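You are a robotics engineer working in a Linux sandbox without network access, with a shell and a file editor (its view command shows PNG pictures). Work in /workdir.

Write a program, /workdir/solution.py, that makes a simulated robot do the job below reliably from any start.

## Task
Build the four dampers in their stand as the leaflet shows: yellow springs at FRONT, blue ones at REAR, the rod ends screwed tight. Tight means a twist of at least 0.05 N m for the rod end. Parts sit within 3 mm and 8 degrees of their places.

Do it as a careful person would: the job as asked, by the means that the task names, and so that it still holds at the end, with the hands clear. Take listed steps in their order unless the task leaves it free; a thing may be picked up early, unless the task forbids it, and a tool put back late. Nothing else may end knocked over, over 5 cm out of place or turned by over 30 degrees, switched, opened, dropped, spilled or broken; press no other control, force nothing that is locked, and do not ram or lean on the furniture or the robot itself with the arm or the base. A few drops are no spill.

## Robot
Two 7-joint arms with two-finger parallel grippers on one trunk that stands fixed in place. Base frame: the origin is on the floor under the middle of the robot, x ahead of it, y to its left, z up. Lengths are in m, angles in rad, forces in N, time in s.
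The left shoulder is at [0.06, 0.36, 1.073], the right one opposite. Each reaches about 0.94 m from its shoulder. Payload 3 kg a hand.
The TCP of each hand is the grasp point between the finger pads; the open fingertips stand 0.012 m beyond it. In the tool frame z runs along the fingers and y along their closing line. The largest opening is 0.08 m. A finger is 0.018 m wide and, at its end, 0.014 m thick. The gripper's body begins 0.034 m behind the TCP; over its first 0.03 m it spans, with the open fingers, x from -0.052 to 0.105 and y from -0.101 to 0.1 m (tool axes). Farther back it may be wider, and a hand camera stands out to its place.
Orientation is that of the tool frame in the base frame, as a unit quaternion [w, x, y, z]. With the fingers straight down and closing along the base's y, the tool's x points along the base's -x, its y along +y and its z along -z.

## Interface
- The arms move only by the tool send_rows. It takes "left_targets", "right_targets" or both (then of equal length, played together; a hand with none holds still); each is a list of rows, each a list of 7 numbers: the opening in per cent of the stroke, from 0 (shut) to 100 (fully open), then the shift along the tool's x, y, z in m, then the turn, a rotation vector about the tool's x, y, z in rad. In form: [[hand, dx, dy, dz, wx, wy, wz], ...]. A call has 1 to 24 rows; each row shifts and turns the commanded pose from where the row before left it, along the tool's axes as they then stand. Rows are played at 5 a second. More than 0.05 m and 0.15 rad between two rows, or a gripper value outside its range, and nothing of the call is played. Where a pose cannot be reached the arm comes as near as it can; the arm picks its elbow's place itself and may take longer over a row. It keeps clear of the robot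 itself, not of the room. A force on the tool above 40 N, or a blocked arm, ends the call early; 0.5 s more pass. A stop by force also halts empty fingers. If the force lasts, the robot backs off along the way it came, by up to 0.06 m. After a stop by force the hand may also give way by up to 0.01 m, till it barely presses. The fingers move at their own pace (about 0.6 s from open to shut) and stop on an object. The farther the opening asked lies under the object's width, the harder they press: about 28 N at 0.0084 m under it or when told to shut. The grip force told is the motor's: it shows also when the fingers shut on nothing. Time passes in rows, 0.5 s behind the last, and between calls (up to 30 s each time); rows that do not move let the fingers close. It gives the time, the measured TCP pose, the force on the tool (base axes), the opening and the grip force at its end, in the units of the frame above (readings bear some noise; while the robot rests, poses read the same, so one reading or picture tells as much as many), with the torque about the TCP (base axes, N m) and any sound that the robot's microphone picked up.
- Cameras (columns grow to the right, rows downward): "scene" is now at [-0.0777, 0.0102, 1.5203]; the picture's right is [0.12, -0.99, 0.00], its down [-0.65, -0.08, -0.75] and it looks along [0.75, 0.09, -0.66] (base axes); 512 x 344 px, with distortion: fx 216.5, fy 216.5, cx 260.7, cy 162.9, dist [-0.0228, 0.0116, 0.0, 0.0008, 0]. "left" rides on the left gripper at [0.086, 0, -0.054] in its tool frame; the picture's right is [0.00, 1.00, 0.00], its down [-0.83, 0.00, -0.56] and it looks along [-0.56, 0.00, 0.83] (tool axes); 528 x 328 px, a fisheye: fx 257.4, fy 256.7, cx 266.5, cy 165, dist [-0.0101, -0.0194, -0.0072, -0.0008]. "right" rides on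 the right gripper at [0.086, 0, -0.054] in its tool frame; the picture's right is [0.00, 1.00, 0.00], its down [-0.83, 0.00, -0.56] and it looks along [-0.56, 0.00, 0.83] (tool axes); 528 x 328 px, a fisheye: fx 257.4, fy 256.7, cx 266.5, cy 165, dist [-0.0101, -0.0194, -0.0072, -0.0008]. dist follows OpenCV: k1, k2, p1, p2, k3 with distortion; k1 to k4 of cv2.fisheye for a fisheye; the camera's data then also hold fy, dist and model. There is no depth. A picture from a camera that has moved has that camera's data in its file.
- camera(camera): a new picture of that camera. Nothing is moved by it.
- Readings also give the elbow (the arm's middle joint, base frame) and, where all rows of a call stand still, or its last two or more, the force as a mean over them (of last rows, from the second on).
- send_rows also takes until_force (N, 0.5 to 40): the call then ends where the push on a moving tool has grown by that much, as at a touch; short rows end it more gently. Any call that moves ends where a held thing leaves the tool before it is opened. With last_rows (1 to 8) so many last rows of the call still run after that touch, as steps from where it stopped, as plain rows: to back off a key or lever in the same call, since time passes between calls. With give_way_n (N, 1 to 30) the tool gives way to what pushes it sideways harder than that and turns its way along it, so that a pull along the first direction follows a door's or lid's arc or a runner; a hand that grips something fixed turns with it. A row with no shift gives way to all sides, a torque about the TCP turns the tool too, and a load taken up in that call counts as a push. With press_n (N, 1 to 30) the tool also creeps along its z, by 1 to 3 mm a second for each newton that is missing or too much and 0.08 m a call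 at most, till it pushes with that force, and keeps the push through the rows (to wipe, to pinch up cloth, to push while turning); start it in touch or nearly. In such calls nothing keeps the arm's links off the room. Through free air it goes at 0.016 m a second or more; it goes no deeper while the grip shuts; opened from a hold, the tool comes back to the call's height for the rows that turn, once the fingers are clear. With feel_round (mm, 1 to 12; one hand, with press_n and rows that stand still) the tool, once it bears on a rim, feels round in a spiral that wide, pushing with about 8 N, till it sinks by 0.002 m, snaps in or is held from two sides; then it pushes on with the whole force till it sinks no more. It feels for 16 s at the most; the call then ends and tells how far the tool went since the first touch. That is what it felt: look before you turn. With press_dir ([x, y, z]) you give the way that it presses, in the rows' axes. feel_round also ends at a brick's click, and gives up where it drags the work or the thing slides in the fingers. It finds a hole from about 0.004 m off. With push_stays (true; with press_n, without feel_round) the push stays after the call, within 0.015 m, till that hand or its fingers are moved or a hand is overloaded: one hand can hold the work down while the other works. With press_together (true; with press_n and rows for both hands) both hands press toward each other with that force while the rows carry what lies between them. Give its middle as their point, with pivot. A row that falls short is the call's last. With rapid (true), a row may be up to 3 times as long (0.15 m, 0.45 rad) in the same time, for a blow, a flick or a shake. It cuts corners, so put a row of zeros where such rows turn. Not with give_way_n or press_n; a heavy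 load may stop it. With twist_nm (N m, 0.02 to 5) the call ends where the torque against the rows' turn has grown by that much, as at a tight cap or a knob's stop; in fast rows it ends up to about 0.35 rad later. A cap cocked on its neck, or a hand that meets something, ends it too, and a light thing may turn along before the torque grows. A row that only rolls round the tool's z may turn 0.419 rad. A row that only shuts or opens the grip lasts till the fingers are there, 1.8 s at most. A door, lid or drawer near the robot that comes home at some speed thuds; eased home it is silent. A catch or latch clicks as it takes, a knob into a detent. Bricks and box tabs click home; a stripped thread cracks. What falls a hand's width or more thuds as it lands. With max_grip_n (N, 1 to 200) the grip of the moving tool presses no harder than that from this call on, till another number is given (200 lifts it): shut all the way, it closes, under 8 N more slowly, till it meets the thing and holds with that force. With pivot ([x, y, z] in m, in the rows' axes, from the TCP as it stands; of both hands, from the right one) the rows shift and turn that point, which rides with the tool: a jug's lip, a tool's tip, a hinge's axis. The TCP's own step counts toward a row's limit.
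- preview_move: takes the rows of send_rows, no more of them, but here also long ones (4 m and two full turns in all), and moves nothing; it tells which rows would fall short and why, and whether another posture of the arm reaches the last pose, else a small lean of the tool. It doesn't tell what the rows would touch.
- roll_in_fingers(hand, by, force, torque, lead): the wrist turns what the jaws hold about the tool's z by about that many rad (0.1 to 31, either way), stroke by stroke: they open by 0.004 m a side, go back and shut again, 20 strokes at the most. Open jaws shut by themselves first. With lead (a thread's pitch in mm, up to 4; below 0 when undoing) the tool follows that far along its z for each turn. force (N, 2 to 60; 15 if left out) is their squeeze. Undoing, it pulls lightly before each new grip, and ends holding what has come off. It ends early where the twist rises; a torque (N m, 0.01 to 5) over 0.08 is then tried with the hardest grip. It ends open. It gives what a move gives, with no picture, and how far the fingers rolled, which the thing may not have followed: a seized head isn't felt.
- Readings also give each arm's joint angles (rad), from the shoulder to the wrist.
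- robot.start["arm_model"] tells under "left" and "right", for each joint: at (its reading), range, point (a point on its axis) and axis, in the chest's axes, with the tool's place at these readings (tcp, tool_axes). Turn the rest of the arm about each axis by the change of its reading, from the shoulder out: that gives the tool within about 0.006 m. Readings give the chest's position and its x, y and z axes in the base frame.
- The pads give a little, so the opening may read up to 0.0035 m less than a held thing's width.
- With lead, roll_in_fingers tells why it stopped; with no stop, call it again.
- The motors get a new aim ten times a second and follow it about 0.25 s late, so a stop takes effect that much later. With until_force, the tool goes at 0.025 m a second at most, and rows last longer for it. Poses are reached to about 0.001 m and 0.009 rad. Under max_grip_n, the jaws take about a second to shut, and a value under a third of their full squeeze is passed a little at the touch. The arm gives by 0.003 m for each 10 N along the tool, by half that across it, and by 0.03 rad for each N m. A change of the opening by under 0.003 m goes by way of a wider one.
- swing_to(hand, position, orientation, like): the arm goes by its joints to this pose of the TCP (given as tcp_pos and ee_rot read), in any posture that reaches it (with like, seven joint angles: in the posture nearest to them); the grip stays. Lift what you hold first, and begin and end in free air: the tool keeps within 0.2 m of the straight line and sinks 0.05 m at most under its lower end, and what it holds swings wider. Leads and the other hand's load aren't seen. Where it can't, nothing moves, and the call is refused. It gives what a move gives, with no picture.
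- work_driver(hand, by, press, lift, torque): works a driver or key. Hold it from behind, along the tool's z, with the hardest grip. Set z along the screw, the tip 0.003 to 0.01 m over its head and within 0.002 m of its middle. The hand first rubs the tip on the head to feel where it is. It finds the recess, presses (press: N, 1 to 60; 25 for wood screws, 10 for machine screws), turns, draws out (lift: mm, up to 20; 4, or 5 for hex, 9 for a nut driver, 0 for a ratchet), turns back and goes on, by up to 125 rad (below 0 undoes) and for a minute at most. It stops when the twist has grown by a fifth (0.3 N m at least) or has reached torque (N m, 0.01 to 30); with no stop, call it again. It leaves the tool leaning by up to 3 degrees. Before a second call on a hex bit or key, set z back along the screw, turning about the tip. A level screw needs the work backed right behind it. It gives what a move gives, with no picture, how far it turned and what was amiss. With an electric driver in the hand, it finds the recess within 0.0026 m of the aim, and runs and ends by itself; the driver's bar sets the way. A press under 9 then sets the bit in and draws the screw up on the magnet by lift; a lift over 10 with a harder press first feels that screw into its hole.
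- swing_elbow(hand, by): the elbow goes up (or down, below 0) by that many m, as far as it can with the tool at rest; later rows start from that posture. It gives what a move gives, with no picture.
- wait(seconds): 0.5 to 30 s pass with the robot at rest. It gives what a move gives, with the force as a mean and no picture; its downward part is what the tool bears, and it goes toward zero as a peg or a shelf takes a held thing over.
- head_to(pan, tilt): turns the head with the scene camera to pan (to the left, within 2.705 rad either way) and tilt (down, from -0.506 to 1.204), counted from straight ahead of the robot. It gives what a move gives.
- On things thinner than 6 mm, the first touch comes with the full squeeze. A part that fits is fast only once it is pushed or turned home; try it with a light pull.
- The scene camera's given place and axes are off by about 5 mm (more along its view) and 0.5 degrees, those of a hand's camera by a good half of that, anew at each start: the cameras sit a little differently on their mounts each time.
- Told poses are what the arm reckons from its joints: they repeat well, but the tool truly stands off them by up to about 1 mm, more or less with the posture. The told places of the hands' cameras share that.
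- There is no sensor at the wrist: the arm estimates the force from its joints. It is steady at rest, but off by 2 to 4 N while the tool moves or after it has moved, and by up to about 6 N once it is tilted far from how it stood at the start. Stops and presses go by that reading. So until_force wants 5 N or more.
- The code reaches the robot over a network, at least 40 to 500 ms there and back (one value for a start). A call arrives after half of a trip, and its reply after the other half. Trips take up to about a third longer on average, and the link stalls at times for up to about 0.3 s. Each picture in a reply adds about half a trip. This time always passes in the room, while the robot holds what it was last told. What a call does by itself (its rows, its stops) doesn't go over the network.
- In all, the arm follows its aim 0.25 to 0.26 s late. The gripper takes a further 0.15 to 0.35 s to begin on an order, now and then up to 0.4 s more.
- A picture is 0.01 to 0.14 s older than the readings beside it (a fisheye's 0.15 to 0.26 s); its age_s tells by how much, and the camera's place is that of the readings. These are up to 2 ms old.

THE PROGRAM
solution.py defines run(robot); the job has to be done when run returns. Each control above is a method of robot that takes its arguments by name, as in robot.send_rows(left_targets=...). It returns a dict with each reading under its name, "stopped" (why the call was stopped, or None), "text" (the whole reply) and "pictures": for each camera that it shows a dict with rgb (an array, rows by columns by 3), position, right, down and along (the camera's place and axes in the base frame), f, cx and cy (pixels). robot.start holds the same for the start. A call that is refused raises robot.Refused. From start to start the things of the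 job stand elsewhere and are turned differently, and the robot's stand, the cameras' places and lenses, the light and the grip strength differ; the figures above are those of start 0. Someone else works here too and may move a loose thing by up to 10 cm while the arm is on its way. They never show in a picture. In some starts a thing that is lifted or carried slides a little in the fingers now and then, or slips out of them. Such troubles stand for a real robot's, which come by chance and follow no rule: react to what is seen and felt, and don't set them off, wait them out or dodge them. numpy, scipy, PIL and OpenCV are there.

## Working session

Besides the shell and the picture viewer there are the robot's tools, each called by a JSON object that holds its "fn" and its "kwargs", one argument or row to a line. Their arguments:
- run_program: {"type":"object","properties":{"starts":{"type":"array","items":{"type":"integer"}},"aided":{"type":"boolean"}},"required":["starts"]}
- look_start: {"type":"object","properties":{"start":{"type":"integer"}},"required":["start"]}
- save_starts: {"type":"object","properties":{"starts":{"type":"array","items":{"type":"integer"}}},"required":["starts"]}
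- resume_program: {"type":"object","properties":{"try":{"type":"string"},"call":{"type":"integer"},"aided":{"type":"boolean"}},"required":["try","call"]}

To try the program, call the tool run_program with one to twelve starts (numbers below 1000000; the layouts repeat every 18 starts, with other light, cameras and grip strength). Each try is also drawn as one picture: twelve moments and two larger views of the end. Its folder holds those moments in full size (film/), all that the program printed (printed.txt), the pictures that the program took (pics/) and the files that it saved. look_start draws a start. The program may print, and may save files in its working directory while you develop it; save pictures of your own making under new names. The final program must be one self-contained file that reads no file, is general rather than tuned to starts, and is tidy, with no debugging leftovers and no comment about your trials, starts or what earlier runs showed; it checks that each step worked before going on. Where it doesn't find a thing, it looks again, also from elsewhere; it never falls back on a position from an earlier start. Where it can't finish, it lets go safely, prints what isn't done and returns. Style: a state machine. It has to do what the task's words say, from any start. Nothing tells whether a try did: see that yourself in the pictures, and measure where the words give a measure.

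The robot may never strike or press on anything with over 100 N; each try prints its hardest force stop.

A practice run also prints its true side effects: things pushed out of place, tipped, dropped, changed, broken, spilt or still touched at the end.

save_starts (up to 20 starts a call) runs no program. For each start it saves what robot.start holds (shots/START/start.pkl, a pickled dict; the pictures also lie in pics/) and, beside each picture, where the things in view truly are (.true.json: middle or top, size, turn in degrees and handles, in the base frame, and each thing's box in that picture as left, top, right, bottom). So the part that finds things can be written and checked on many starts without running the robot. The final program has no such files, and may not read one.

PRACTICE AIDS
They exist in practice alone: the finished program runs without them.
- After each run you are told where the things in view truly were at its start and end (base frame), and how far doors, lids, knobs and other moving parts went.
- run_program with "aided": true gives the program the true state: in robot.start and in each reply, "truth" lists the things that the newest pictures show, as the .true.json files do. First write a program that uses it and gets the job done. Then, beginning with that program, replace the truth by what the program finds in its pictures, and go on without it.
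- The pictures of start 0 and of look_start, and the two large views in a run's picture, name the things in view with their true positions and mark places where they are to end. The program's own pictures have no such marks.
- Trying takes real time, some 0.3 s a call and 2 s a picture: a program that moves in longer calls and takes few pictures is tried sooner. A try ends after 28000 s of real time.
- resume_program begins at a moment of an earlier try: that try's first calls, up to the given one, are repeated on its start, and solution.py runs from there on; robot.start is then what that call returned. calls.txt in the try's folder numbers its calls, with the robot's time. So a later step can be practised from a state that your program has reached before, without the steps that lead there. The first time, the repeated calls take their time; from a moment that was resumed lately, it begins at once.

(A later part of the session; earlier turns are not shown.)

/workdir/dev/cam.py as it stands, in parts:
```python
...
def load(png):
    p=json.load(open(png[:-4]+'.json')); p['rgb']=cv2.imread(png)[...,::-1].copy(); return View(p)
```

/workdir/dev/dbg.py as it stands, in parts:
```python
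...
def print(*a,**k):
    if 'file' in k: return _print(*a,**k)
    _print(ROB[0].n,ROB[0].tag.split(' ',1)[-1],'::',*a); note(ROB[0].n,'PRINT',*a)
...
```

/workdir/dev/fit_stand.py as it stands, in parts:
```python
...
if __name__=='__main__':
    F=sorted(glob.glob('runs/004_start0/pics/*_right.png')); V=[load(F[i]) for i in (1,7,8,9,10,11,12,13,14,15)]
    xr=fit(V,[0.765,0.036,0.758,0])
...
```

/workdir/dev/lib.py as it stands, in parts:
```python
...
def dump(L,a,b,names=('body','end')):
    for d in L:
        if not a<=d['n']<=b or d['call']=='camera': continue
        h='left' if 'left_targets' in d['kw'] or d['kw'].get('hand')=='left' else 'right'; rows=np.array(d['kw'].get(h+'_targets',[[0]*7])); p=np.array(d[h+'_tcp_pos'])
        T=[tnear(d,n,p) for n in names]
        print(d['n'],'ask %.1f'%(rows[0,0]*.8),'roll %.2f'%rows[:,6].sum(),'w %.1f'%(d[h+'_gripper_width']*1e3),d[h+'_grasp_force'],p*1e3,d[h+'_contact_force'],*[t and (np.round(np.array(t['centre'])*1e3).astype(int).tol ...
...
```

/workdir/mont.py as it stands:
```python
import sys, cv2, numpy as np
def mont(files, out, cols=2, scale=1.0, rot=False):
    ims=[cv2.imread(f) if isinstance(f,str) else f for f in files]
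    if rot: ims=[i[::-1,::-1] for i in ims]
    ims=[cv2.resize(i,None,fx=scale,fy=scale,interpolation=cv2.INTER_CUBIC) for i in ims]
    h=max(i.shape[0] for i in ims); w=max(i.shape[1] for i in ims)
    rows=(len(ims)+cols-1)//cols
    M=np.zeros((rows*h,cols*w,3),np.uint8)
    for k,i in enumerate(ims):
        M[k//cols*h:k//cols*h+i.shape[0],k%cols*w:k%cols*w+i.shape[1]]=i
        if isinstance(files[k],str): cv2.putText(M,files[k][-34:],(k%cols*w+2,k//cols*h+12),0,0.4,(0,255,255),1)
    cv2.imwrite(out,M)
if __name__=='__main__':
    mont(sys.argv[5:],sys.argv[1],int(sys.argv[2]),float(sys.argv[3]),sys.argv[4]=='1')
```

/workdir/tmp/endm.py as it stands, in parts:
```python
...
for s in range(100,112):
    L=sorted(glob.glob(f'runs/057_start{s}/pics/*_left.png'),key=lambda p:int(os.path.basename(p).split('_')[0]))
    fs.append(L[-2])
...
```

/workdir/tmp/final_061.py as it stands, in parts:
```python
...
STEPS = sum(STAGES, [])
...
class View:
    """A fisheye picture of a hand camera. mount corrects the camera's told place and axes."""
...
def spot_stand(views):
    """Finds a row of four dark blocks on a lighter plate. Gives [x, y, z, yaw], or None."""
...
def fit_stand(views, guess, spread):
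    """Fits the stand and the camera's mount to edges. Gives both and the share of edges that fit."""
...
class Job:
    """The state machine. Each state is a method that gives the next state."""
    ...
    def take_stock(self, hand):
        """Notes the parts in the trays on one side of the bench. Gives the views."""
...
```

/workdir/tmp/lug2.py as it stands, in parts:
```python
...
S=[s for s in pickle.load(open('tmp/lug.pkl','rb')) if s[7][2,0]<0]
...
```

{"fn": "run_program", "kwargs": {
  "starts": [112,113,114,115,116,117,118,119,120,121,122,123]
}}

```text
start 112: the program ran to its end; ended at 2723 s after 1582 calls; force stops 0; side effects: none; picture: runs/062_start112/film.png
truly, at the start (base frame, m): damper body middle [0.768, 0.419, 0.793], turned -61.0 degrees; damper spring middle [0.66, 0.295, 0.778], turned -93.0 degrees; spring cup middle [0.662, -0.172, 0.758], turned -63.0 degrees; damper body middle [0.789, 0.38, 0.793], turned -61.0 degrees; damper spring middle [0.655, 0.208, 0.778], turned -93.0 degrees; spring cup middle [0.682, -0.211, 0.758], turned -63.0 degrees; damper body middle [0.811, 0.342, 0.793], turned -61.0 degrees; damper spring middle [0.653, 0.164, 0.778], turned -93.0 degrees; spring cup middle [0.702, -0.25, 0.758], turned -63.0 degrees; damper body middle [0.832, 0.304, 0.793], turned -61.0 degrees; damper spring middle [0.658, 0.252, 0.778], turned -93.0 degrees; spring cup middle [0.723, -0.289, 0.758], turned -63.0 degrees; rod end middle [0.623, -0.192, 0.765], turned -63.0 degrees; rod end middle [0.643, -0.231, 0.765], turned -63.0 degrees; rod end middle [0.663, -0.27, 0.765], turned -63.0 degrees; rod end middle [0.683, -0.309, 0.765], turned -63.0 degrees
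truly, at the end (base frame, m): damper body middle [0.644, -0.064, 0.753], turned 92.0 degrees; damper spring middle [0.764, 0.119, 0.804], turned -131.0 degrees; spring cup middle [0.679, -0.063, 0.752], turned 91.0 degrees; damper body middle [0.765, 0.007, 0.797], turned -95.0 degrees; damper spring middle [0.765, 0.062, 0.804], turned -137.0 degrees; spring cup middle [0.765, 0.006, 0.832], turned -60.0 degrees; damper body middle [0.765, 0.063, 0.797], turned -95.0 degrees; damper spring middle [0.765, 0.007, 0.804], turned -107.0 degrees; spring cup middle [0.765, 0.062, 0.832], turned -27.0 degrees; damper body middle [0.765, 0.119, 0.797], turned -95.0 degrees; damper spring middle [0.65, -0.064, 0.753], turned 92.0 degrees; spring cup middle [0.764, 0.119, 0.832], turned -27.0 degrees; rod end middle [0.698, -0.062, 0.752], turned 95.0 degrees; rod end middle [0.765, 0.119, 0.852], turned -11.0 degrees; rod end middle [0.765, 0.007, 0.852], turned -32.0 degrees; rod end middle [0.765, 0.063, 0.852], turned -8.0 degrees
run_down: the damper does not stand upright
choose_part: no body is seen that a hand can get at
choose_part: no body is seen that a hand can get at
choose_part: no body is seen that a hand can get at
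choose_part: no body is seen that a hand can get at
choose_part: no body is seen that a hand can get at
choose_part: no body is seen that a hand can get at
choose_part: no body is seen that a hand can get at
choose_part: no body is seen that a hand can get at
choose_part: no body is seen that a hand can get at
find_eye: the rod end is not seen on its rod
Not done: body of damper 4, counted from FRONT.
Not done: tightening of damper 4, counted from FRONT.
Not done: inspection of damper 4, counted from FRONT.

start 113: the program ran to its end; ended at 1896 s after 1251 calls; force stops 0; side effects: none; picture: runs/062_start113/film.png
truly, at the start (base frame, m): damper body middle [0.789, 0.394, 0.793], turned -65.0 degrees; damper spring middle [0.689, 0.253, 0.778], turned -96.0 degrees; spring cup middle [0.648, -0.081, 0.758], turned -74.0 degrees; damper body middle [0.808, 0.354, 0.793], turned -65.0 degrees; damper spring middle [0.68, 0.166, 0.778], turned -96.0 degrees; spring cup middle [0.66, -0.124, 0.758], turned -74.0 degrees; damper body middle [0.827, 0.315, 0.793], turned -65.0 degrees; damper spring middle [0.675, 0.122, 0.778], turned -96.0 degrees; spring cup middle [0.672, -0.166, 0.758], turned -74.0 degrees; damper body middle [0.845, 0.275, 0.793], turned -65.0 degrees; damper spring middle [0.684, 0.209, 0.778], turned -96.0 degrees; spring cup middle [0.684, -0.208, 0.758], turned -74.0 degrees; rod end middle [0.606, -0.094, 0.765], turned -74.0 degrees; rod end middle [0.618, -0.136, 0.765], turned -74.0 degrees; rod end middle [0.63, -0.178, 0.765], turned -74.0 degrees; rod end middle [0.642, -0.22, 0.765], turned -74.0 degrees
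truly, at the end (base frame, m): damper body middle [0.765, -0.049, 0.797], turned -95.0 degrees; damper spring middle [0.765, 0.119, 0.804], turned -136.0 degrees; spring cup middle [0.765, -0.05, 0.832], turned -59.0 degrees; damper body middle [0.765, 0.007, 0.797], turned -93.0 degrees; damper spring middle [0.764, 0.063, 0.804], turned -133.0 degrees; spring cup middle [0.765, 0.006, 0.832], turned -45.0 degrees; damper body middle [0.765, 0.063, 0.797], turned -95.0 degrees; damper spring middle [0.765, 0.006, 0.804], turned -95.0 degrees; spring cup middle [0.765, 0.063, 0.832], turned -24.0 degrees; damper body middle [0.765, 0.119, 0.797], turned -95.0 degrees; damper spring middle [0.764, -0.05, 0.804], turned -100.0 degrees; spring cup middle [0.765, 0.119, 0.832], turned -37.0 degrees; rod end middle [0.765, 0.007, 0.852], turned -21.0 degrees; rod end middle [0.765, -0.049, 0.852], turned -51.0 degrees; rod end middle [0.765, 0.063, 0.852], turned -21.0 degrees; rod end middle [0.765, 0.119, 0.852], turned 161.0 degrees
find_stand: the stand is not seen clearly
All four dampers are built and tight.

start 114: the program ran to its end; ended at 2326 s after 1243 calls; force stops 0; side effects: none; picture: runs/062_start114/film.png
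truly, at the start (base frame, m): damper body middle [0.795, 0.394, 0.793], turned -107.0 degrees; damper spring middle [0.62, 0.31, 0.778], turned -71.0 degrees; spring cup middle [0.716, -0.204, 0.758], turned -116.0 degrees; damper body middle [0.782, 0.352, 0.793], turned -107.0 degrees; damper spring middle [0.648, 0.227, 0.778], turned -71.0 degrees; spring cup middle [0.697, -0.243, 0.758], turned -116.0 degrees; damper body middle [0.769, 0.31, 0.793], turned -107.0 degrees; damper spring middle [0.662, 0.185, 0.778], turned -71.0 degrees; spring cup middle [0.678, -0.283, 0.758], turned -116.0 degrees; damper body middle [0.756, 0.268, 0.793], turned -107.0 degrees; damper spring middle [0.634, 0.269, 0.778], turned -71.0 degrees; spring cup middle [0.659, -0.322, 0.758], turned -116.0 degrees; rod end middle [0.677, -0.184, 0.765], turned -116.0 degrees; rod end middle [0.658, -0.224, 0.765], turned -116.0 degrees; rod end middle [0.639, -0.264, 0.765], turned -116.0 degrees; rod end middle [0.619, -0.303, 0.765], turned -116.0 degrees
truly, at the end (base frame, m): damper body middle [0.765, -0.049, 0.797], turned -95.0 degrees; damper spring middle [0.765, 0.062, 0.804], turned -59.0 degrees; spring cup middle [0.766, 0.118, 0.832], turned -107.0 degrees; damper body middle [0.765, 0.007, 0.797], turned -93.0 degrees; damper spring middle [0.765, 0.119, 0.804], turned -56.0 degrees; spring cup middle [0.765, 0.062, 0.832], turned -105.0 degrees; damper body middle [0.765, 0.119, 0.797], turned -95.0 degrees; damper spring middle [0.765, 0.006, 0.804], turned -80.0 degrees; spring cup middle [0.765, 0.006, 0.832], turned -134.0 degrees; damper body middle [0.765, 0.063, 0.797], turned -95.0 degrees; damper spring middle [0.765, -0.05, 0.804], turned -87.0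 degrees; spring cup middle [0.765, -0.05, 0.832], turned -127.0 degrees; rod end middle [0.765, 0.063, 0.852], turned 152.0 degrees; rod end middle [0.765, 0.007, 0.852], turned 139.0 degrees; rod end middle [0.765, 0.119, 0.852], turned 166.0 degrees; rod end middle [0.765, -0.049, 0.852], turned 129.0 degrees
All four dampers are built and tight.

start 115: the program ran to its end; ended at 2095 s after 1237 calls; force stops 0; side effects: none; picture: runs/062_start115/film.png
truly, at the start (base frame, m): damper body middle [0.75, 0.404, 0.793], turned -83.0 degrees; damper spring middle [0.635, 0.328, 0.778], turned -105.0 degrees; spring cup middle [0.706, -0.117, 0.758], turned -67.0 degrees; damper body middle [0.756, 0.36, 0.793], turned -83.0 degrees; damper spring middle [0.612, 0.243, 0.778], turned -105.0 degrees; spring cup middle [0.724, -0.157, 0.758], turned -67.0 degrees; damper body middle [0.761, 0.316, 0.793], turned -83.0 degrees; damper spring middle [0.6, 0.201, 0.778], turned -105.0 degrees; spring cup middle [0.741, -0.198, 0.758], turned -67.0 degrees; damper body middle [0.766, 0.273, 0.793], turned -83.0 degrees; damper spring middle [0.624, 0.286, 0.778], turned -105.0 degrees; spring cup middle [0.758, -0.238, 0.758], turned -67.0 degrees; rod end middle [0.666, -0.134, 0.765], turned -67.0 degrees; rod end middle [0.683, -0.174, 0.765], turned -67.0 degrees; rod end middle [0.7, -0.215, 0.765], turned -67.0 degrees; rod end middle [0.717, -0.255, 0.765], turned -67.0 degrees
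truly, at the end (base frame, m): damper body middle [0.765, -0.049, 0.797], turned -95.0 degrees; damper spring middle [0.765, 0.063, 0.804], turned -136.0 degrees; spring cup middle [0.765, 0.007, 0.832], turned -50.0 degrees; damper body middle [0.765, 0.007, 0.797], turned -95.0 degrees; damper spring middle [0.765, 0.119, 0.804], turned -131.0 degrees; spring cup middle [0.765, -0.049, 0.832], turned -75.0 degrees; damper body middle [0.765, 0.063, 0.797], turned -95.0 degrees; damper spring middle [0.765, 0.006, 0.804], turned -117.0 degrees; spring cup middle [0.765, 0.063, 0.832], turned -27.0 degrees; damper body middle [0.765, 0.119, 0.797], turned -92.0 degrees; damper spring middle [0.765, -0.049, 0.804], turned -126.0 degrees; spring cup middle [0.765, 0.119, 0.832], turned -31.0 degrees; rod end middle [0.765, -0.049, 0.852], turned -38.0 degrees; rod end middle [0.765, 0.119, 0.852], turned -6.0 degrees; rod end middle [0.765, 0.007, 0.852], turned -27.0 degrees; rod end middle [0.765, 0.063, 0.852], turned -9.0 degrees
All four dampers are built and tight.

start 116: the program ran to its end; ended at 2140 s after 1363 calls; force stops 0; side effects: none; picture: runs/062_start116/film.png
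truly, at the start (base frame, m): damper body middle [0.881, 0.334, 0.793], turned -112.0 degrees; damper spring middle [0.653, 0.368, 0.778], turned -111.0 degrees; spring cup middle [0.679, -0.157, 0.758], turned -60.0 degrees; damper body middle [0.865, 0.293, 0.793], turned -112.0 degrees; damper spring middle [0.621, 0.286, 0.778], turned -111.0 degrees; spring cup middle [0.701, -0.195, 0.758], turned -60.0 degrees; damper body middle [0.848, 0.252, 0.793], turned -112.0 degrees; damper spring middle [0.605, 0.245, 0.778], turned -111.0 degrees; spring cup middle [0.723, -0.233, 0.758], turned -60.0 degrees; damper body middle [0.832, 0.211, 0.793], turned -112.0 degrees; damper spring middle [0.637, 0.327, 0.778], turned -111.0 degrees; spring cup middle [0.746, -0.27, 0.758], turned -60.0 degrees; rod end middle [0.641, -0.179, 0.765], turned -60.0 degrees; rod end middle [0.663, -0.217, 0.765], turned -60.0 degrees; rod end middle [0.685, -0.255, 0.765], turned -60.0 degrees; rod end middle [0.708, -0.293, 0.765], turned -60.0 degrees
truly, at the end (base frame, m): damper body middle [0.765, 0.119, 0.797], turned -95.0 degrees; damper spring middle [0.764, 0.062, 0.804], turned -127.0 degrees; spring cup middle [0.765, -0.049, 0.832], turned -65.0 degrees; damper body middle [0.765, 0.063, 0.797], turned -85.0 degrees; damper spring middle [0.764, 0.12, 0.804], turned -154.0 degrees; spring cup middle [0.765, 0.007, 0.832], turned -46.0 degrees; damper body middle [0.765, 0.007, 0.797], turned -94.0 degrees; damper spring middle [0.765, 0.008, 0.804], turned -125.0 degrees; spring cup middle [0.765, 0.062, 0.832], turned -38.0 degrees; damper body middle [0.765, -0.049, 0.797], turned -93.0 degrees; damper spring middle [0.764, -0.049, 0.804], turned -126.0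 degrees; spring cup middle [0.765, 0.12, 0.832], turned -47.0 degrees; rod end middle [0.765, -0.049, 0.852], turned -33.0 degrees; rod end middle [0.765, 0.119, 0.852], turned -32.0 degrees; rod end middle [0.765, 0.007, 0.852], turned -29.0 degrees; rod end middle [0.765, 0.063, 0.852], turned -14.0 degrees
insert_part: the damper does not stand upright
All four dampers are built and tight.

start 117: the program ran to its end; ended at 2172 s after 1353 calls; force stops 0; side effects: none; picture: runs/062_start117/film.png
truly, at the start (base frame, m): damper body middle [0.829, 0.405, 0.793], turned -81.0 degrees; damper spring middle [0.664, 0.3, 0.778], turned -78.0 degrees; spring cup middle [0.867, -0.22, 0.758], turned -100.0 degrees; damper body middle [0.836, 0.361, 0.793], turned -81.0 degrees; damper spring middle [0.681, 0.213, 0.778], turned -78.0 degrees; spring cup middle [0.859, -0.264, 0.758], turned -100.0 degrees; damper body middle [0.843, 0.318, 0.793], turned -81.0 degrees; damper spring middle [0.69, 0.17, 0.778], turned -78.0 degrees; spring cup middle [0.851, -0.307, 0.758], turned -100.0 degrees; damper body middle [0.849, 0.274, 0.793], turned -81.0 degrees; damper spring middle [0.673, 0.257, 0.778], turned -78.0 degrees; spring cup middle [0.843, -0.35, 0.758], turned -100.0 degrees; rod end middle [0.824, -0.213, 0.765], turned -100.0 degrees; rod end middle [0.816, -0.256, 0.765], turned -100.0 degrees; rod end middle [0.808, -0.299, 0.765], turned -100.0 degrees; rod end middle [0.8, -0.342, 0.765], turned -100.0 degrees
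truly, at the end (base frame, m): damper body middle [0.765, -0.049, 0.797], turned -95.0 degrees; damper spring middle [0.765, 0.119, 0.804], turned -58.0 degrees; spring cup middle [0.765, 0.119, 0.832], turned -103.0 degrees; damper body middle [0.765, 0.007, 0.797], turned -95.0 degrees; damper spring middle [0.765, 0.062, 0.804], turned -56.0 degrees; spring cup middle [0.765, 0.062, 0.832], turned -97.0 degrees; damper body middle [0.765, 0.062, 0.797], turned -95.0 degrees; damper spring middle [0.765, 0.008, 0.804], turned 130.0 degrees; spring cup middle [0.765, -0.049, 0.832], turned -107.0 degrees; damper body middle [0.765, 0.119, 0.797], turned -95.0 degrees; damper spring middle [0.765, -0.049, 0.804], turned -86.0 degrees; spring cup middle [0.765, 0.007, 0.832], turned -127.0 degrees; rod end middle [0.765, 0.062, 0.852], turned 144.0 degrees; rod end middle [0.765, 0.007, 0.852], turned 142.0 degrees; rod end middle [0.765, 0.119, 0.852], turned 180.0 degrees; rod end middle [0.765, -0.049, 0.852], turned 120.0 degrees
carry_part: the body slipped out of the fingers
carry_part: the blue spring slipped out of the fingers
check_part: the rod end is not seen in its place
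All four dampers are built and tight.

start 118: the program ran to its end; ended at 2672 s after 1541 calls; force stops 0; side effects: none; picture: runs/062_start118/film.png
truly, at the start (base frame, m): damper body middle [0.782, 0.331, 0.793], turned -81.0 degrees; damper spring middle [0.609, 0.317, 0.778], turned -63.0 degrees; spring cup middle [0.801, -0.121, 0.758], turned -82.0 degrees; damper body middle [0.789, 0.287, 0.793], turned -81.0 degrees; damper spring middle [0.649, 0.239, 0.778], turned -63.0 degrees; spring cup middle [0.807, -0.165, 0.758], turned -82.0 degrees; damper body middle [0.796, 0.244, 0.793], turned -81.0 degrees; damper spring middle [0.669, 0.2, 0.778], turned -63.0 degrees; spring cup middle [0.814, -0.208, 0.758], turned -82.0 degrees; damper body middle [0.802, 0.2, 0.793], turned -81.0 degrees; damper spring middle [0.629, 0.278, 0.778], turned -63.0 degrees; spring cup middle [0.82, -0.252, 0.758], turned -82.0 degrees; rod end middle [0.757, -0.128, 0.765], turned -82.0 degrees; rod end middle [0.764, -0.171, 0.765], turned -82.0 degrees; rod end middle [0.77, -0.215, 0.765], turned -82.0 degrees; rod end middle [0.777, -0.258, 0.765], turned -82.0 degrees
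truly, at the end (base frame, m): damper body middle [0.765, -0.049, 0.797], turned -95.0 degrees; damper spring middle [0.765, 0.118, 0.804], turned -57.0 degrees; spring cup middle [0.765, -0.049, 0.832], turned -79.0 degrees; damper body middle [0.765, 0.062, 0.797], turned 87.0 degrees; damper spring middle [0.765, 0.063, 0.804], turned -54.0 degrees; spring cup middle [0.765, 0.007, 0.832], turned -22.0 degrees; damper body middle [0.765, 0.006, 0.797], turned -91.0 degrees; damper spring middle [0.765, 0.007, 0.804], turned -45.0 degrees; spring cup middle [0.765, 0.063, 0.832], turned -24.0 degrees; damper body middle [0.765, 0.119, 0.797], turned -95.0 degrees; damper spring middle [0.764, -0.049, 0.804], turned -74.0 degrees; spring cup middle [0.765, 0.119, 0.832], turned -36.0 degrees; rod end middle [0.765, 0.006, 0.852], turned 137.0 degrees; rod end middle [0.765, -0.049, 0.852], turned 138.0 degrees; rod end middle [0.765, 0.119, 0.852], turned 171.0 degrees; rod end middle [0.765, 0.062, 0.852], turned -24.0 degrees
carry_part: the body slipped out of the fingers
pick_part: the left hand did not get to [0.769 0.175 0.763]
pick_part: the left hand did not get to [0.769 0.176 0.766]
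pick_part: the left hand did not get to [0.768 0.185 0.765]
pick_part: the left hand did not get to [0.768 0.185 0.764]
pick_part: the fingers did not get the body
carry_part: the body slipped out of the fingers
carry_part: the blue spring slipped out of the fingers
All four dampers are built and tight.

start 119: the program ran to its end; ended at 4149 s after 1745 calls; force stops 0; side effects: none; picture: runs/062_start119/film.png
truly, at the start (base frame, m): damper body middle [0.821, 0.387, 0.793], turned -88.0 degrees; damper spring middle [0.741, 0.393, 0.778], turned -102.0 degrees; spring cup middle [0.784, -0.17, 0.758], turned -81.0 degrees; damper body middle [0.823, 0.343, 0.793], turned -88.0 degrees; damper spring middle [0.722, 0.307, 0.778], turned -102.0 degrees; spring cup middle [0.791, -0.213, 0.758], turned -81.0 degrees; damper body middle [0.824, 0.299, 0.793], turned -88.0 degrees; damper spring middle [0.713, 0.264, 0.778], turned -102.0 degrees; spring cup middle [0.798, -0.256, 0.758], turned -81.0 degrees; damper body middle [0.825, 0.255, 0.793], turned -88.0 degrees; damper spring middle [0.732, 0.35, 0.778], turned -102.0 degrees; spring cup middle [0.805, -0.3, 0.758], turned -81.0 degrees; rod end middle [0.741, -0.177, 0.765], turned -81.0 degrees; rod end middle [0.748, -0.22, 0.765], turned -81.0 degrees; rod end middle [0.755, -0.263, 0.765], turned -81.0 degrees; rod end middle [0.762, -0.307, 0.765], turned -81.0 degrees
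truly, at the end (base frame, m): damper body middle [0.765, -0.049, 0.797], turned 85.0 degrees; damper spring middle [0.741, 0.393, 0.778], turned -102.0 degrees; spring cup middle [0.765, -0.05, 0.832], turned -52.0 degrees; damper body middle [0.833, 0.007, 0.75], turned 49.0 degrees; damper spring middle [0.764, 0.119, 0.804], turned -117.0 degrees; spring cup middle [0.791, -0.213, 0.758], turned -81.0 degrees; damper body middle [0.765, 0.119, 0.797], turned -95.0 degrees; damper spring middle [0.765, -0.05, 0.804], turned -127.0 degrees; spring cup middle [0.765, 0.006, 0.832], turned -48.0 degrees; damper body middle [0.765, 0.007, 0.797], turned -95.0 degrees; damper spring middle [0.765, 0.006, 0.804], turned -147.0 degrees; spring cup middle [0.765, 0.119, 0.832], turned -11.0 degrees; rod end middle [0.765, 0.007, 0.852], turned -43.0 degrees; rod end middle [0.765, -0.049, 0.852], turned -44.0 degrees; rod end middle [0.754, -0.263, 0.765], turned -81.0 degrees; rod end middle [0.765, 0.119, 0.852], turned 171.0 degrees
carry_part: the body slipped out of the fingers
carry_part: the body slipped out of the fingers
pick_part: the fingers did not get the body
pick_part: the fingers did not get the body
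pick_part: the fingers did not get the body
pick_part: the left hand did not get to [0.823 0.035 0.757]
pick_part: the left hand did not get to [0.823 0.036 0.757]
pick_part: the fingers did not get the body
carry_part: the body slipped out of the fingers
pick_part: the left hand did not get to [0.824 0.036 0.756]
choose_part: no body is seen that a hand can get at
choose_part: no body is seen that a hand can get at
choose_part: no body is seen that a hand can get at
choose_part: no body is seen that a hand can get at
choose_part: no body is seen that a hand can get at
choose_part: no body is seen that a hand can get at
Not done: body of damper 2, counted from FRONT.
Not done: yellow spring of damper 2, counted from FRONT.
Not done: cup of damper 2, counted from FRONT.
Not done: rod end of damper 2, counted from FRONT.
Not done: tightening of damper 2, counted from FRONT.
Not done: inspection of damper 2, counted from FRONT.

start 120: the program ran to its end; ended at 2041 s after 1298 calls; force stops 0; side effects: none; picture: runs/062_start120/film.png
truly, at the start (base frame, m): damper body middle [0.808, 0.382, 0.793], turned -92.0 degrees; damper spring middle [0.612, 0.322, 0.778], turned -71.0 degrees; spring cup middle [0.789, -0.215, 0.758], turned -113.0 degrees; damper body middle [0.806, 0.339, 0.793], turned -92.0 degrees; damper spring middle [0.641, 0.238, 0.778], turned -71.0 degrees; spring cup middle [0.771, -0.255, 0.758], turned -113.0 degrees; damper body middle [0.804, 0.295, 0.793], turned -92.0 degrees; damper spring middle [0.655, 0.197, 0.778], turned -71.0 degrees; spring cup middle [0.754, -0.295, 0.758], turned -113.0 degrees; damper body middle [0.802, 0.251, 0.793], turned -92.0 degrees; damper spring middle [0.626, 0.28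, 0.778], turned -71.0 degrees; spring cup middle [0.736, -0.336, 0.758], turned -113.0 degrees; rod end middle [0.749, -0.197, 0.765], turned -113.0 degrees; rod end middle [0.731, -0.238, 0.765], turned -113.0 degrees; rod end middle [0.714, -0.278, 0.765], turned -113.0 degrees; rod end middle [0.696, -0.318, 0.765], turned -113.0 degrees
truly, at the end (base frame, m): damper body middle [0.765, -0.049, 0.797], turned -95.0 degrees; damper spring middle [0.766, 0.119, 0.804], turned -66.0 degrees; spring cup middle [0.765, 0.119, 0.832], turned -113.0 degrees; damper body middle [0.765, 0.007, 0.797], turned -95.0 degrees; damper spring middle [0.766, 0.062, 0.804], turned -57.0 degrees; spring cup middle [0.765, 0.062, 0.832], turned -106.0 degrees; damper body middle [0.765, 0.119, 0.797], turned -95.0 degrees; damper spring middle [0.766, 0.007, 0.804], turned 13.0 degrees; spring cup middle [0.766, 0.006, 0.832], turned 12.0 degrees; damper body middle [0.765, 0.063, 0.797], turned -95.0 degrees; damper spring middle [0.765, -0.049, 0.804], turned -87.0 degrees; spring cup middle [0.765, -0.049, 0.832], turned -118.0 degrees; rod end middle [0.765, 0.063, 0.852], turned 166.0 degrees; rod end middle [0.765, 0.007, 0.852], turned 146.0 degrees; rod end middle [0.765, 0.119, 0.852], turned 160.0 degrees; rod end middle [0.765, -0.049, 0.852], turned 154.0 degrees
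carry_part: the body slipped out of the fingers
check_part: the rod end is not seen in its place
All four dampers are built and tight.

start 121: the program ran to its end; ended at 2674 s after 1603 calls; force stops 0; side effects: none; picture: runs/062_start121/film.png
truly, at the start (base frame, m): damper body middle [0.88, 0.319, 0.793], turned -108.0 degrees; damper spring middle [0.74, 0.41, 0.778], turned -116.0 degrees; spring cup middle [0.688, -0.091, 0.758], turned -87.0 degrees; damper body middle [0.866, 0.278, 0.793], turned -108.0 degrees; damper spring middle [0.7, 0.331, 0.778], turned -116.0 degrees; spring cup middle [0.69, -0.135, 0.758], turned -87.0 degrees; damper body middle [0.853, 0.236, 0.793], turned -108.0 degrees; damper spring middle [0.681, 0.291, 0.778], turned -116.0 degrees; spring cup middle [0.692, -0.179, 0.758], turned -87.0 degrees; damper body middle [0.839, 0.194, 0.793], turned -108.0 degrees; damper spring middle [0.72, 0.37, 0.778], turned -116.0 degrees; spring cup middle [0.694, -0.223, 0.758], turned -87.0 degrees; rod end middle [0.644, -0.093, 0.765], turned -87.0 degrees; rod end middle [0.646, -0.137, 0.765], turned -87.0 degrees; rod end middle [0.648, -0.181, 0.765], turned -87.0 degrees; rod end middle [0.65, -0.225, 0.765], turned -87.0 degrees
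truly, at the end (base frame, m): damper body middle [0.765, -0.049, 0.797], turned -95.0 degrees; damper spring middle [0.766, 0.119, 0.804], turned -112.0 degrees; spring cup middle [0.765, 0.119, 0.832], turned -72.0 degrees; damper body middle [0.765, 0.119, 0.797], turned -94.0 degrees; damper spring middle [0.765, 0.063, 0.804], turned -179.0 degrees; spring cup middle [0.765, 0.062, 0.832], turned -126.0 degrees; damper body middle [0.765, 0.007, 0.797], turned -85.0 degrees; damper spring middle [0.766, 0.007, 0.804], turned -117.0 degrees; spring cup middle [0.765, -0.049, 0.832], turned -97.0 degrees; damper body middle [0.765, 0.063, 0.797], turned -92.0 degrees; damper spring middle [0.764, -0.049, 0.804], turned 50.0 degrees; spring cup middle [0.765, 0.007, 0.832], turned 64.0 degrees; rod end middle [0.765, 0.063, 0.852], turned 155.0 degrees; rod end middle [0.765, -0.049, 0.852], turned 121.0 degrees; rod end middle [0.765, 0.119, 0.852], turned 156.0 degrees; rod end middle [0.765, 0.007, 0.852], turned -52.0 degrees
carry_part: the body slipped out of the fingers
hold_out: the body slipped out of the fingers
hold_out: the body slipped out of the fingers
carry_part: the blue spring slipped out of the fingers
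All four dampers are built and tight.

start 122: the program ran to its end; ended at 2165 s after 1238 calls; force stops 0; side effects: none; picture: runs/062_start122/film.png
truly, at the start (base frame, m): damper body middle [0.853, 0.403, 0.793], turned -72.0 degrees; damper spring middle [0.626, 0.267, 0.778], turned -93.0 degrees; spring cup middle [0.755, -0.23, 0.758], turned -112.0 degrees; damper body middle [0.867, 0.361, 0.793], turned -72.0 degrees; damper spring middle [0.622, 0.179, 0.778], turned -93.0 degrees; spring cup middle [0.739, -0.271, 0.758], turned -112.0 degrees; damper body middle [0.881, 0.319, 0.793], turned -72.0 degrees; damper spring middle [0.62, 0.135, 0.778], turned -93.0 degrees; spring cup middle [0.722, -0.312, 0.758], turned -112.0 degrees; damper body middle [0.895, 0.277, 0.793], turned -72.0 degrees; damper spring middle [0.624, 0.223, 0.778], turned -93.0 degrees; spring cup middle [0.706, -0.353, 0.758], turned -112.0 degrees; rod end middle [0.714, -0.214, 0.765], turned -112.0 degrees; rod end middle [0.698, -0.255, 0.765], turned -112.0 degrees; rod end middle [0.681, -0.295, 0.765], turned -112.0 degrees; rod end middle [0.665, -0.336, 0.765], turned -112.0 degrees
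truly, at the end (base frame, m): damper body middle [0.765, -0.049, 0.797], turned -95.0 degrees; damper spring middle [0.766, 0.119, 0.804], turned -136.0 degrees; spring cup middle [0.765, 0.119, 0.832], turned -98.0 degrees; damper body middle [0.765, 0.007, 0.797], turned -94.0 degrees; damper spring middle [0.765, 0.063, 0.804], turned -136.0 degrees; spring cup middle [0.765, 0.063, 0.832], turned -106.0 degrees; damper body middle [0.765, 0.063, 0.797], turned -95.0 degrees; damper spring middle [0.765, 0.007, 0.804], turned -106.0 degrees; spring cup middle [0.765, 0.008, 0.832], turned -127.0 degrees; damper body middle [0.765, 0.119, 0.797], turned -95.0 degrees; damper spring middle [0.765, -0.049, 0.804], turned -115.0 degrees; spring cup middle [0.765, -0.049, 0.832], turned -116.0 degrees; rod end middle [0.765, 0.063, 0.852], turned 169.0 degrees; rod end middle [0.765, 0.007, 0.852], turned 146.0 degrees; rod end middle [0.765, 0.119, 0.852], turned 169.0 degrees; rod end middle [0.765, -0.049, 0.852], turned 128.0 degrees
All four dampers are built and tight.

start 123: the program ran to its end; ended at 1872 s after 1237 calls; force stops 0; side effects: none; picture: runs/062_start123/film.png
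truly, at the start (base frame, m): damper body middle [0.775, 0.371, 0.793], turned -66.0 degrees; damper spring middle [0.672, 0.242, 0.778], turned -88.0 degrees; spring cup middle [0.657, -0.125, 0.758], turned -73.0 degrees; damper body middle [0.793, 0.331, 0.793], turned -66.0 degrees; damper spring middle [0.675, 0.154, 0.778], turned -88.0 degrees; spring cup middle [0.67, -0.167, 0.758], turned -73.0 degrees; damper body middle [0.811, 0.291, 0.793], turned -66.0 degrees; damper spring middle [0.677, 0.11, 0.778], turned -88.0 degrees; spring cup middle [0.683, -0.209, 0.758], turned -73.0 degrees; damper body middle [0.829, 0.251, 0.793], turned -66.0 degrees; damper spring middle [0.674, 0.198, 0.778], turned -88.0 degrees; spring cup middle [0.695, -0.251, 0.758], turned -73.0 degrees; rod end middle [0.615, -0.137, 0.765], turned -73.0 degrees; rod end middle [0.628, -0.18, 0.765], turned -73.0 degrees; rod end middle [0.641, -0.222, 0.765], turned -73.0 degrees; rod end middle [0.653, -0.264, 0.765], turned -73.0 degrees
truly, at the end (base frame, m): damper body middle [0.765, -0.049, 0.797], turned -94.0 degrees; damper spring middle [0.764, 0.062, 0.804], turned -57.0 degrees; spring cup middle [0.765, -0.049, 0.832], turned -75.0 degrees; damper body middle [0.765, 0.007, 0.797], turned -92.0 degrees; damper spring middle [0.766, 0.119, 0.804], turned -55.0 degrees; spring cup middle [0.765, 0.007, 0.832], turned -46.0 degrees; damper body middle [0.765, 0.063, 0.797], turned -95.0 degrees; damper spring middle [0.765, 0.007, 0.804], turned -91.0 degrees; spring cup middle [0.765, 0.063, 0.832], turned -27.0 degrees; damper body middle [0.765, 0.119, 0.797], turned -94.0 degrees; damper spring middle [0.765, -0.049, 0.804], turned -102.0 degrees;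 spring cup middle [0.765, 0.119, 0.832], turned -35.0 degrees; rod end middle [0.765, 0.063, 0.852], turned -14.0 degrees; rod end middle [0.765, -0.049, 0.852], turned -50.0 degrees; rod end middle [0.765, 0.007, 0.852], turned -35.0 degrees; rod end middle [0.765, 0.119, 0.852], turned 172.0 degrees
All four dampers are built and tight.
```

```bash
cd /workdir; ls runs/062_start112/pics | grep png | sort -n | awk -F_ '$1>=490 && $1<=760' | sed 's/_left.png/L/;s/_right.png/R/' | tr '\n' ' '; echo; ls runs/062_start119/pics | grep png | sort -n | awk -F_ '$1>=60 && $1<=760' | sed 's/_left.png/L/;s/_right.png/R/' | tr '\n' ' '
```

```text
490R 494R 506R 512R 514R 520R 523R 525R 527R 546R 560R 573R 586R 598R 612R 624R 636R 649R 661R 675R 687R 699R 712R 717R 719R 721R 725L 727L 729L 731L 733L 735L 739R 742R 744R 747R 749R 751R 755L 757L 759L 
061L 064L 068L 084R 086R 088R 094L 096L 099L 101L 103L 106L 109L 111L 113L 117L 140L 143L 145L 149R 152R 154R 157R 159R 161R 167L 177L 180R 182R 184R 202R 217R 223L 235L 238L 240L 242L 244L 246L 248L 251L 253L 255L 258L 260L 263L 272L 274L 276L 278L 280L 283L 285L 287L 289L 292L 294L 296L 299L 309L 311L 313L 315L 317L 319L 321L 324L 326L 328L 330L 332L 336L 344L 346L 348L 350L 353L 355L 359L 361L 363L 365L 368L 370L 373L 379L 381L 383L 386L 388L 390L 392L 394L 396L 398L 400L 403L 406L 412L 414L 416L 418L 420L 423L 425L 427L 429L 431L 433L 435L 439L 447L 449L 451L 453L 455L 457L 459L 461L 463L 466L 468L 470L 472L 474L 476L 480R 482R 484R 487R 489R 491R 493R 495R 497R 502L 512L 514L 516L 518L 520L 522L 524L 526L 528L 530L 532L 535L 537L 539L 541L 543L 545L 547L 551R 553R 555R 558R 560R 562R 567L 573L 575L 577L 579L 581L 583L 585L 588L 590L 592L 594L 596L 598L 600L 602L 604L 606L 608L 613R 615R 617R 619R 621R 623R 625R 627R 629R 634L 644L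 659L 662L 664L 666L 668L 670L 672L 675L 677L 679L 681L 683L 685L 689R 691R 693R 695R 697R 699R 701R 703R 706R 711L 720L 735L 738L 740L 742L 744L 746L 748L 751L 753L 755L 757L 759L 
```

```bash
cd /workdir && A=runs/062_start112/pics; B=runs/062_start119/pics; python3 mont.py tmp/m6.png 3 1.0 0 $A/699_right.png $A/712_right.png $A/749_right.png $B/263_left.png $B/299_left.png $B/336_left.png $B/373_left.png $B/502_left.png $B/567_left.png; awk '$1>=680 && $1<=700' runs/062_start112/calls.txt | tr '\n' ';'
```

```text
680 1145.3 s swing_to;681 1147.2 s send_rows;682 1147.4 s camera;683 1149.5 s send_rows;684 1149.7 s camera;685 1151.9 s send_rows;686 1152.1 s camera;687 1163.6 s send_rows;688 1165.6 s send_rows;689 1165.8 s camera;690 1168.3 s send_rows;691 1168.5 s camera;692 1171.3 s send_rows;693 1171.5 s camera;694 1178.8 s send_rows;695 1180.1 s swing_to;696 1181.8 s send_rows;697 1182.0 s camera;698 1183.9 s send_rows;699 1184.1 s camera;700 1186.3 s send_rows;
```

View /workdir/tmp/m6.png

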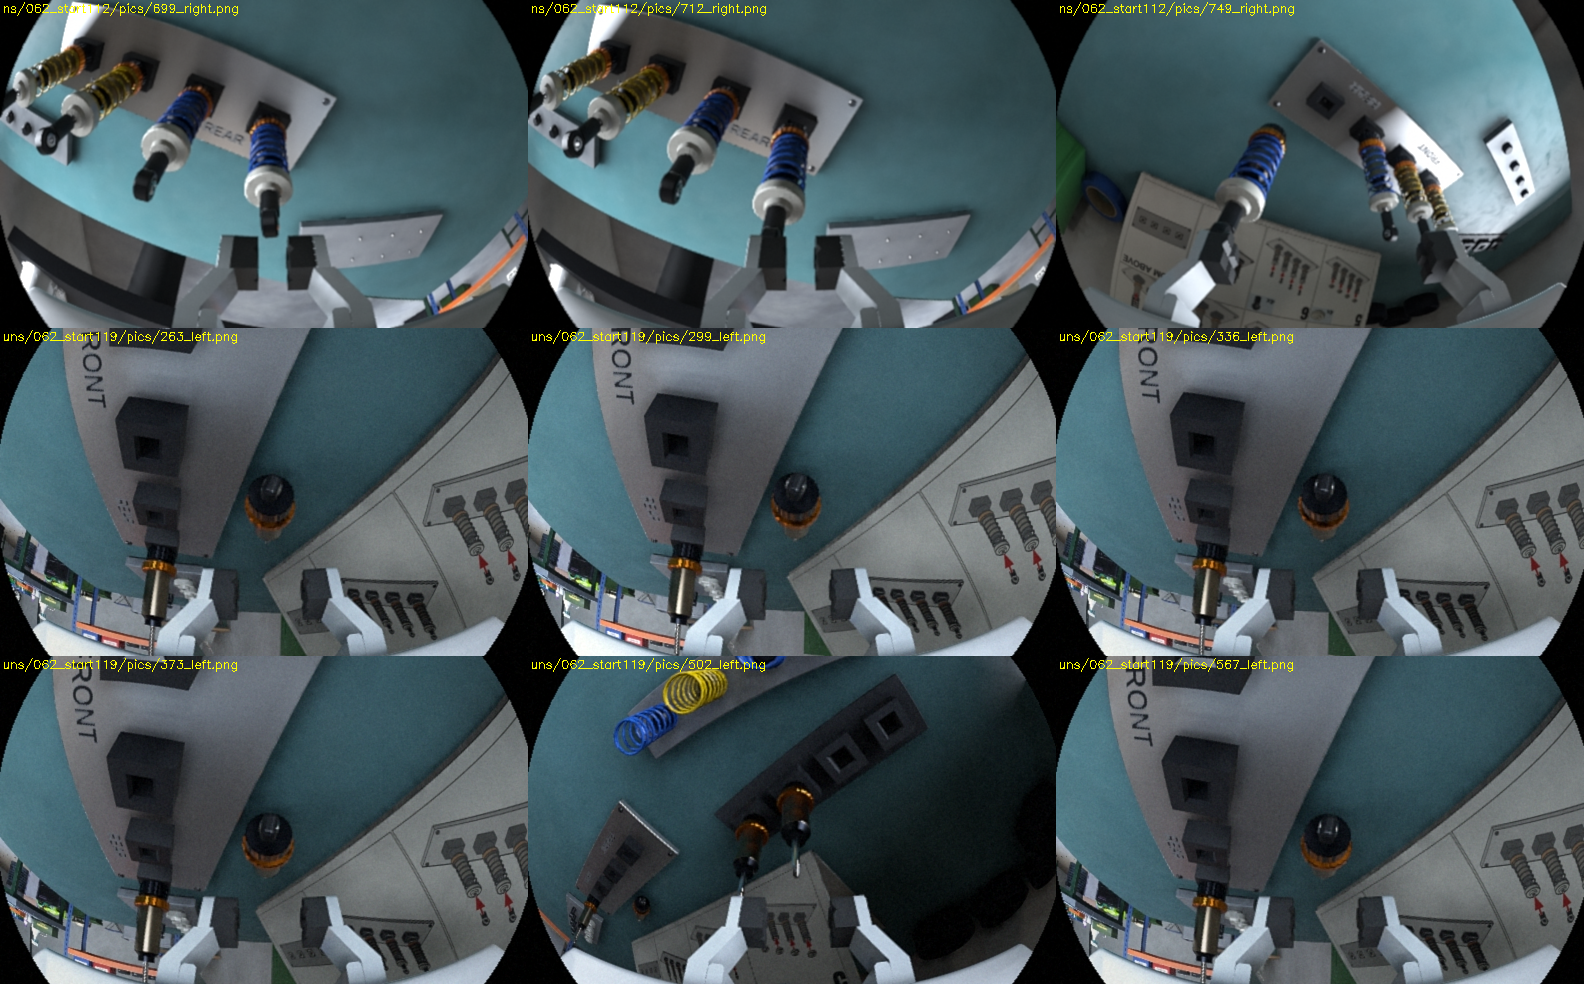

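```bash
cd /workdir && cat > dev/mkstate.py <<'E'
# usage: mkstate.py run "done-expr" "step" : rebuilds the Job's state from a clean run's first pictures; prints pic->call map
import sys, glob, json, os, numpy as np, pickle
from PIL import Image
sys.path.insert(0,'/workdir/tmp')
import final_061 as S
def pic(p):
    d=json.load(open(p[:-4]+'.json')); d['rgb']=np.array(Image.open(p).convert('RGB')); return d
def num(p): return int(os.path.basename(p).split('_')[0])
def calls(run):
    C=[int(l.split()[0]) for l in open(f'runs/{run}/calls.txt') if l.strip().endswith('camera')]
    return dict(zip(sorted(num(p) for p in glob.glob(f'runs/{run}/pics/*.png') if num(p)),C))
def job_of(run,S=S):
    job=S.Job.__new__(S.Job); job.stand={}; job.done=set(); job.stock=[]; job.pegs=[]; job.mounts={}
    for hand in ('right','left'):
        L=sorted(glob.glob(f'runs/{run}/pics/*_{hand}.png'),key=num)[1:]
        V=[S.View(pic(p),np.zeros(6),0.08) for p in L[:8]]
        job.stand[hand],job.mounts[hand],share=S.fit_stand(V[3:8],S.spot_stand(V[:3]),S.STAND_AND_MOUNT)
        job.arm=type('A',(),{'hand':hand})(); job.use=lambda h:None
        job.survey=lambda:[S.View(pic(p),job.mounts[hand],0.08) for p in L[8:11]]
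        job.take_stock(hand)
    return job
if __name__=='__main__':
    run=sys.argv[1]; j=job_of(run); STEPS=S.STEPS
    pickle.dump(dict(n=0,stand=j.stand,done=eval(sys.argv[2]),step=eval(sys.argv[3]),pegs=[(p.kind,p.foot,p.axes) for p in j.pegs],stock=[(p.kind,p.foot,p.axes) for p in j.stock if eval(sys.argv[4])],mount=j.mounts),open(f'runs/{run}/states.pkl','wb'))
    c=calls(run); print(j.stand,len(j.pegs),{int(k):c[int(k)] for k in sys.argv[5:]})
E
python3 dev/mkstate.py 062_start119 "{('body',3)}" "('body',2)" "p.kind!='body'" 235 263 & python3 dev/mkstate.py 062_start112 "set(STEPS[:16])" "('tightening',3)" "0" 699 712; wait
python3 - <<'E'
import glob,os,sys
from mont import mont
L=sorted(glob.glob('runs/062_start112/pics/*_right.png'),key=lambda p:int(os.path.basename(p).split('_')[0]))
L=[p for p in L if int(os.path.basename(p).split('_')[0])>712]
print(len(L),L[-1]); mont([L[i] for i in (0,1,4,14,30,50,len(L)-12,len(L)-2)],'tmp/m7.png',4,0.7)
E
```

```text
{'right': array([ 7.64669459e-01,  3.47669513e-02,  7.59999104e-01, -3.48481761e-05]), 'left': array([ 7.65733337e-01,  3.41647677e-02,  7.60019430e-01, -7.18918569e-04])} 16 {235: 197, 263: 222}
{'right': array([ 0.76597712,  0.03308076,  0.75996699, -0.00200468]), 'left': array([7.65112005e-01, 3.34355576e-02, 7.60009765e-01, 4.51411771e-04])} 16 {699: 643, 712: 655}
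64 runs/062_start112/pics/1021_right.png
```

View /workdir/tmp/m7.png

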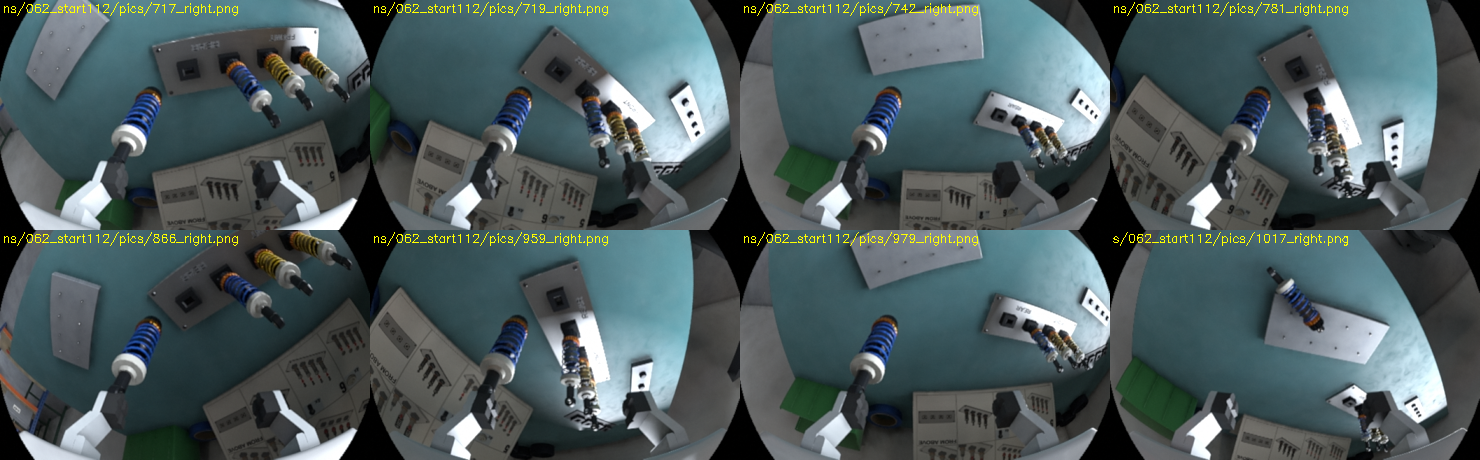

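```bash
cd /workdir && python3 dev/mkres.py 062_start119 196 && cp tmp/res.py tmp/res119.py && echo "STAGES[:]=[[('body',2)]]; PATIENCE=2
_pp=print
def print(*a,**k):
    if 'Not done' not in str(a[0]): _pp(*a,**k)" > tmp/lim.py && ./mk.sh src/p4.py dev/spy.py dev/dbg.py tmp/lim.py tmp/res119.py; sed -n 192,198p runs/062_start119/calls.txt | tr '\n' ';'
```

```text
192 454.4 s send_rows;193 459.2 s send_rows;194 461.9 s send_rows;195 464.7 s send_rows;196 466.9 s send_rows;197 467.3 s camera;198 470.4 s send_rows;
```

{"fn": "resume_program", "kwargs": {
  "try": "062_start119",
  "call": 196,
  "aided": true
}}

```text
start 119: the program ran to its end; ended at 678 s after 85 calls; force stops 0; side effects: none; picture: runs/063_start119/film.png
truly, at the start (base frame, m): damper body middle [0.821, 0.387, 0.793], turned -88.0 degrees; damper spring middle [0.741, 0.393, 0.778], turned -102.0 degrees; spring cup middle [0.784, -0.17, 0.758], turned -81.0 degrees; damper body middle [0.823, 0.343, 0.793], turned -88.0 degrees; damper spring middle [0.722, 0.307, 0.778], turned -102.0 degrees; spring cup middle [0.791, -0.213, 0.758], turned -81.0 degrees; damper body middle [0.824, 0.299, 0.793], turned -88.0 degrees; damper spring middle [0.713, 0.264, 0.778], turned -102.0 degrees; spring cup middle [0.798, -0.256, 0.758], turned -81.0 degrees; damper body middle [0.825, 0.255, 0.793], turned -88.0 degrees; damper spring middle [0.732, 0.35, 0.778], turned -102.0 degrees; spring cup middle [0.805, -0.3, 0.758], turned -81.0 degrees; rod end middle [0.741, -0.177, 0.765], turned -81.0 degrees; rod end middle [0.748, -0.22, 0.765], turned -81.0 degrees; rod end middle [0.755, -0.263, 0.765], turned -81.0 degrees; rod end middle [0.762, -0.307, 0.765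], turned -81.0 degrees
truly, at the end (base frame, m): damper body middle [0.765, -0.049, 0.797], turned 90.0 degrees; damper spring middle [0.741, 0.393, 0.778], turned -102.0 degrees; spring cup middle [0.784, -0.17, 0.758], turned -81.0 degrees; damper body middle [0.832, 0.007, 0.75], turned 49.0 degrees; damper spring middle [0.722, 0.307, 0.778], turned -102.0 degrees; spring cup middle [0.791, -0.213, 0.758], turned -81.0 degrees; damper body middle [0.824, 0.299, 0.793], turned -88.0 degrees; damper spring middle [0.713, 0.264, 0.778], turned -102.0 degrees; spring cup middle [0.798, -0.256, 0.758], turned -81.0 degrees; damper body middle [0.825, 0.255, 0.793], turned -88.0 degrees; damper spring middle [0.732, 0.35, 0.778], turned -102.0 degrees; spring cup middle [0.805, -0.3, 0.758], turned -81.0 degrees; rod end middle [0.741, -0.177, 0.765], turned -81.0 degrees; rod end middle [0.748, -0.22, 0.765], turned -81.0 degrees; rod end middle [0.755, -0.263, 0.765], turned -81.0 degrees; rod end middle [0.762, -0.307, 0.765], turned -81.0 degrees
238 body 2 :: pick_part: the fingers did not get the body
271 body 2 :: pick_part: the fingers did not get the body
```

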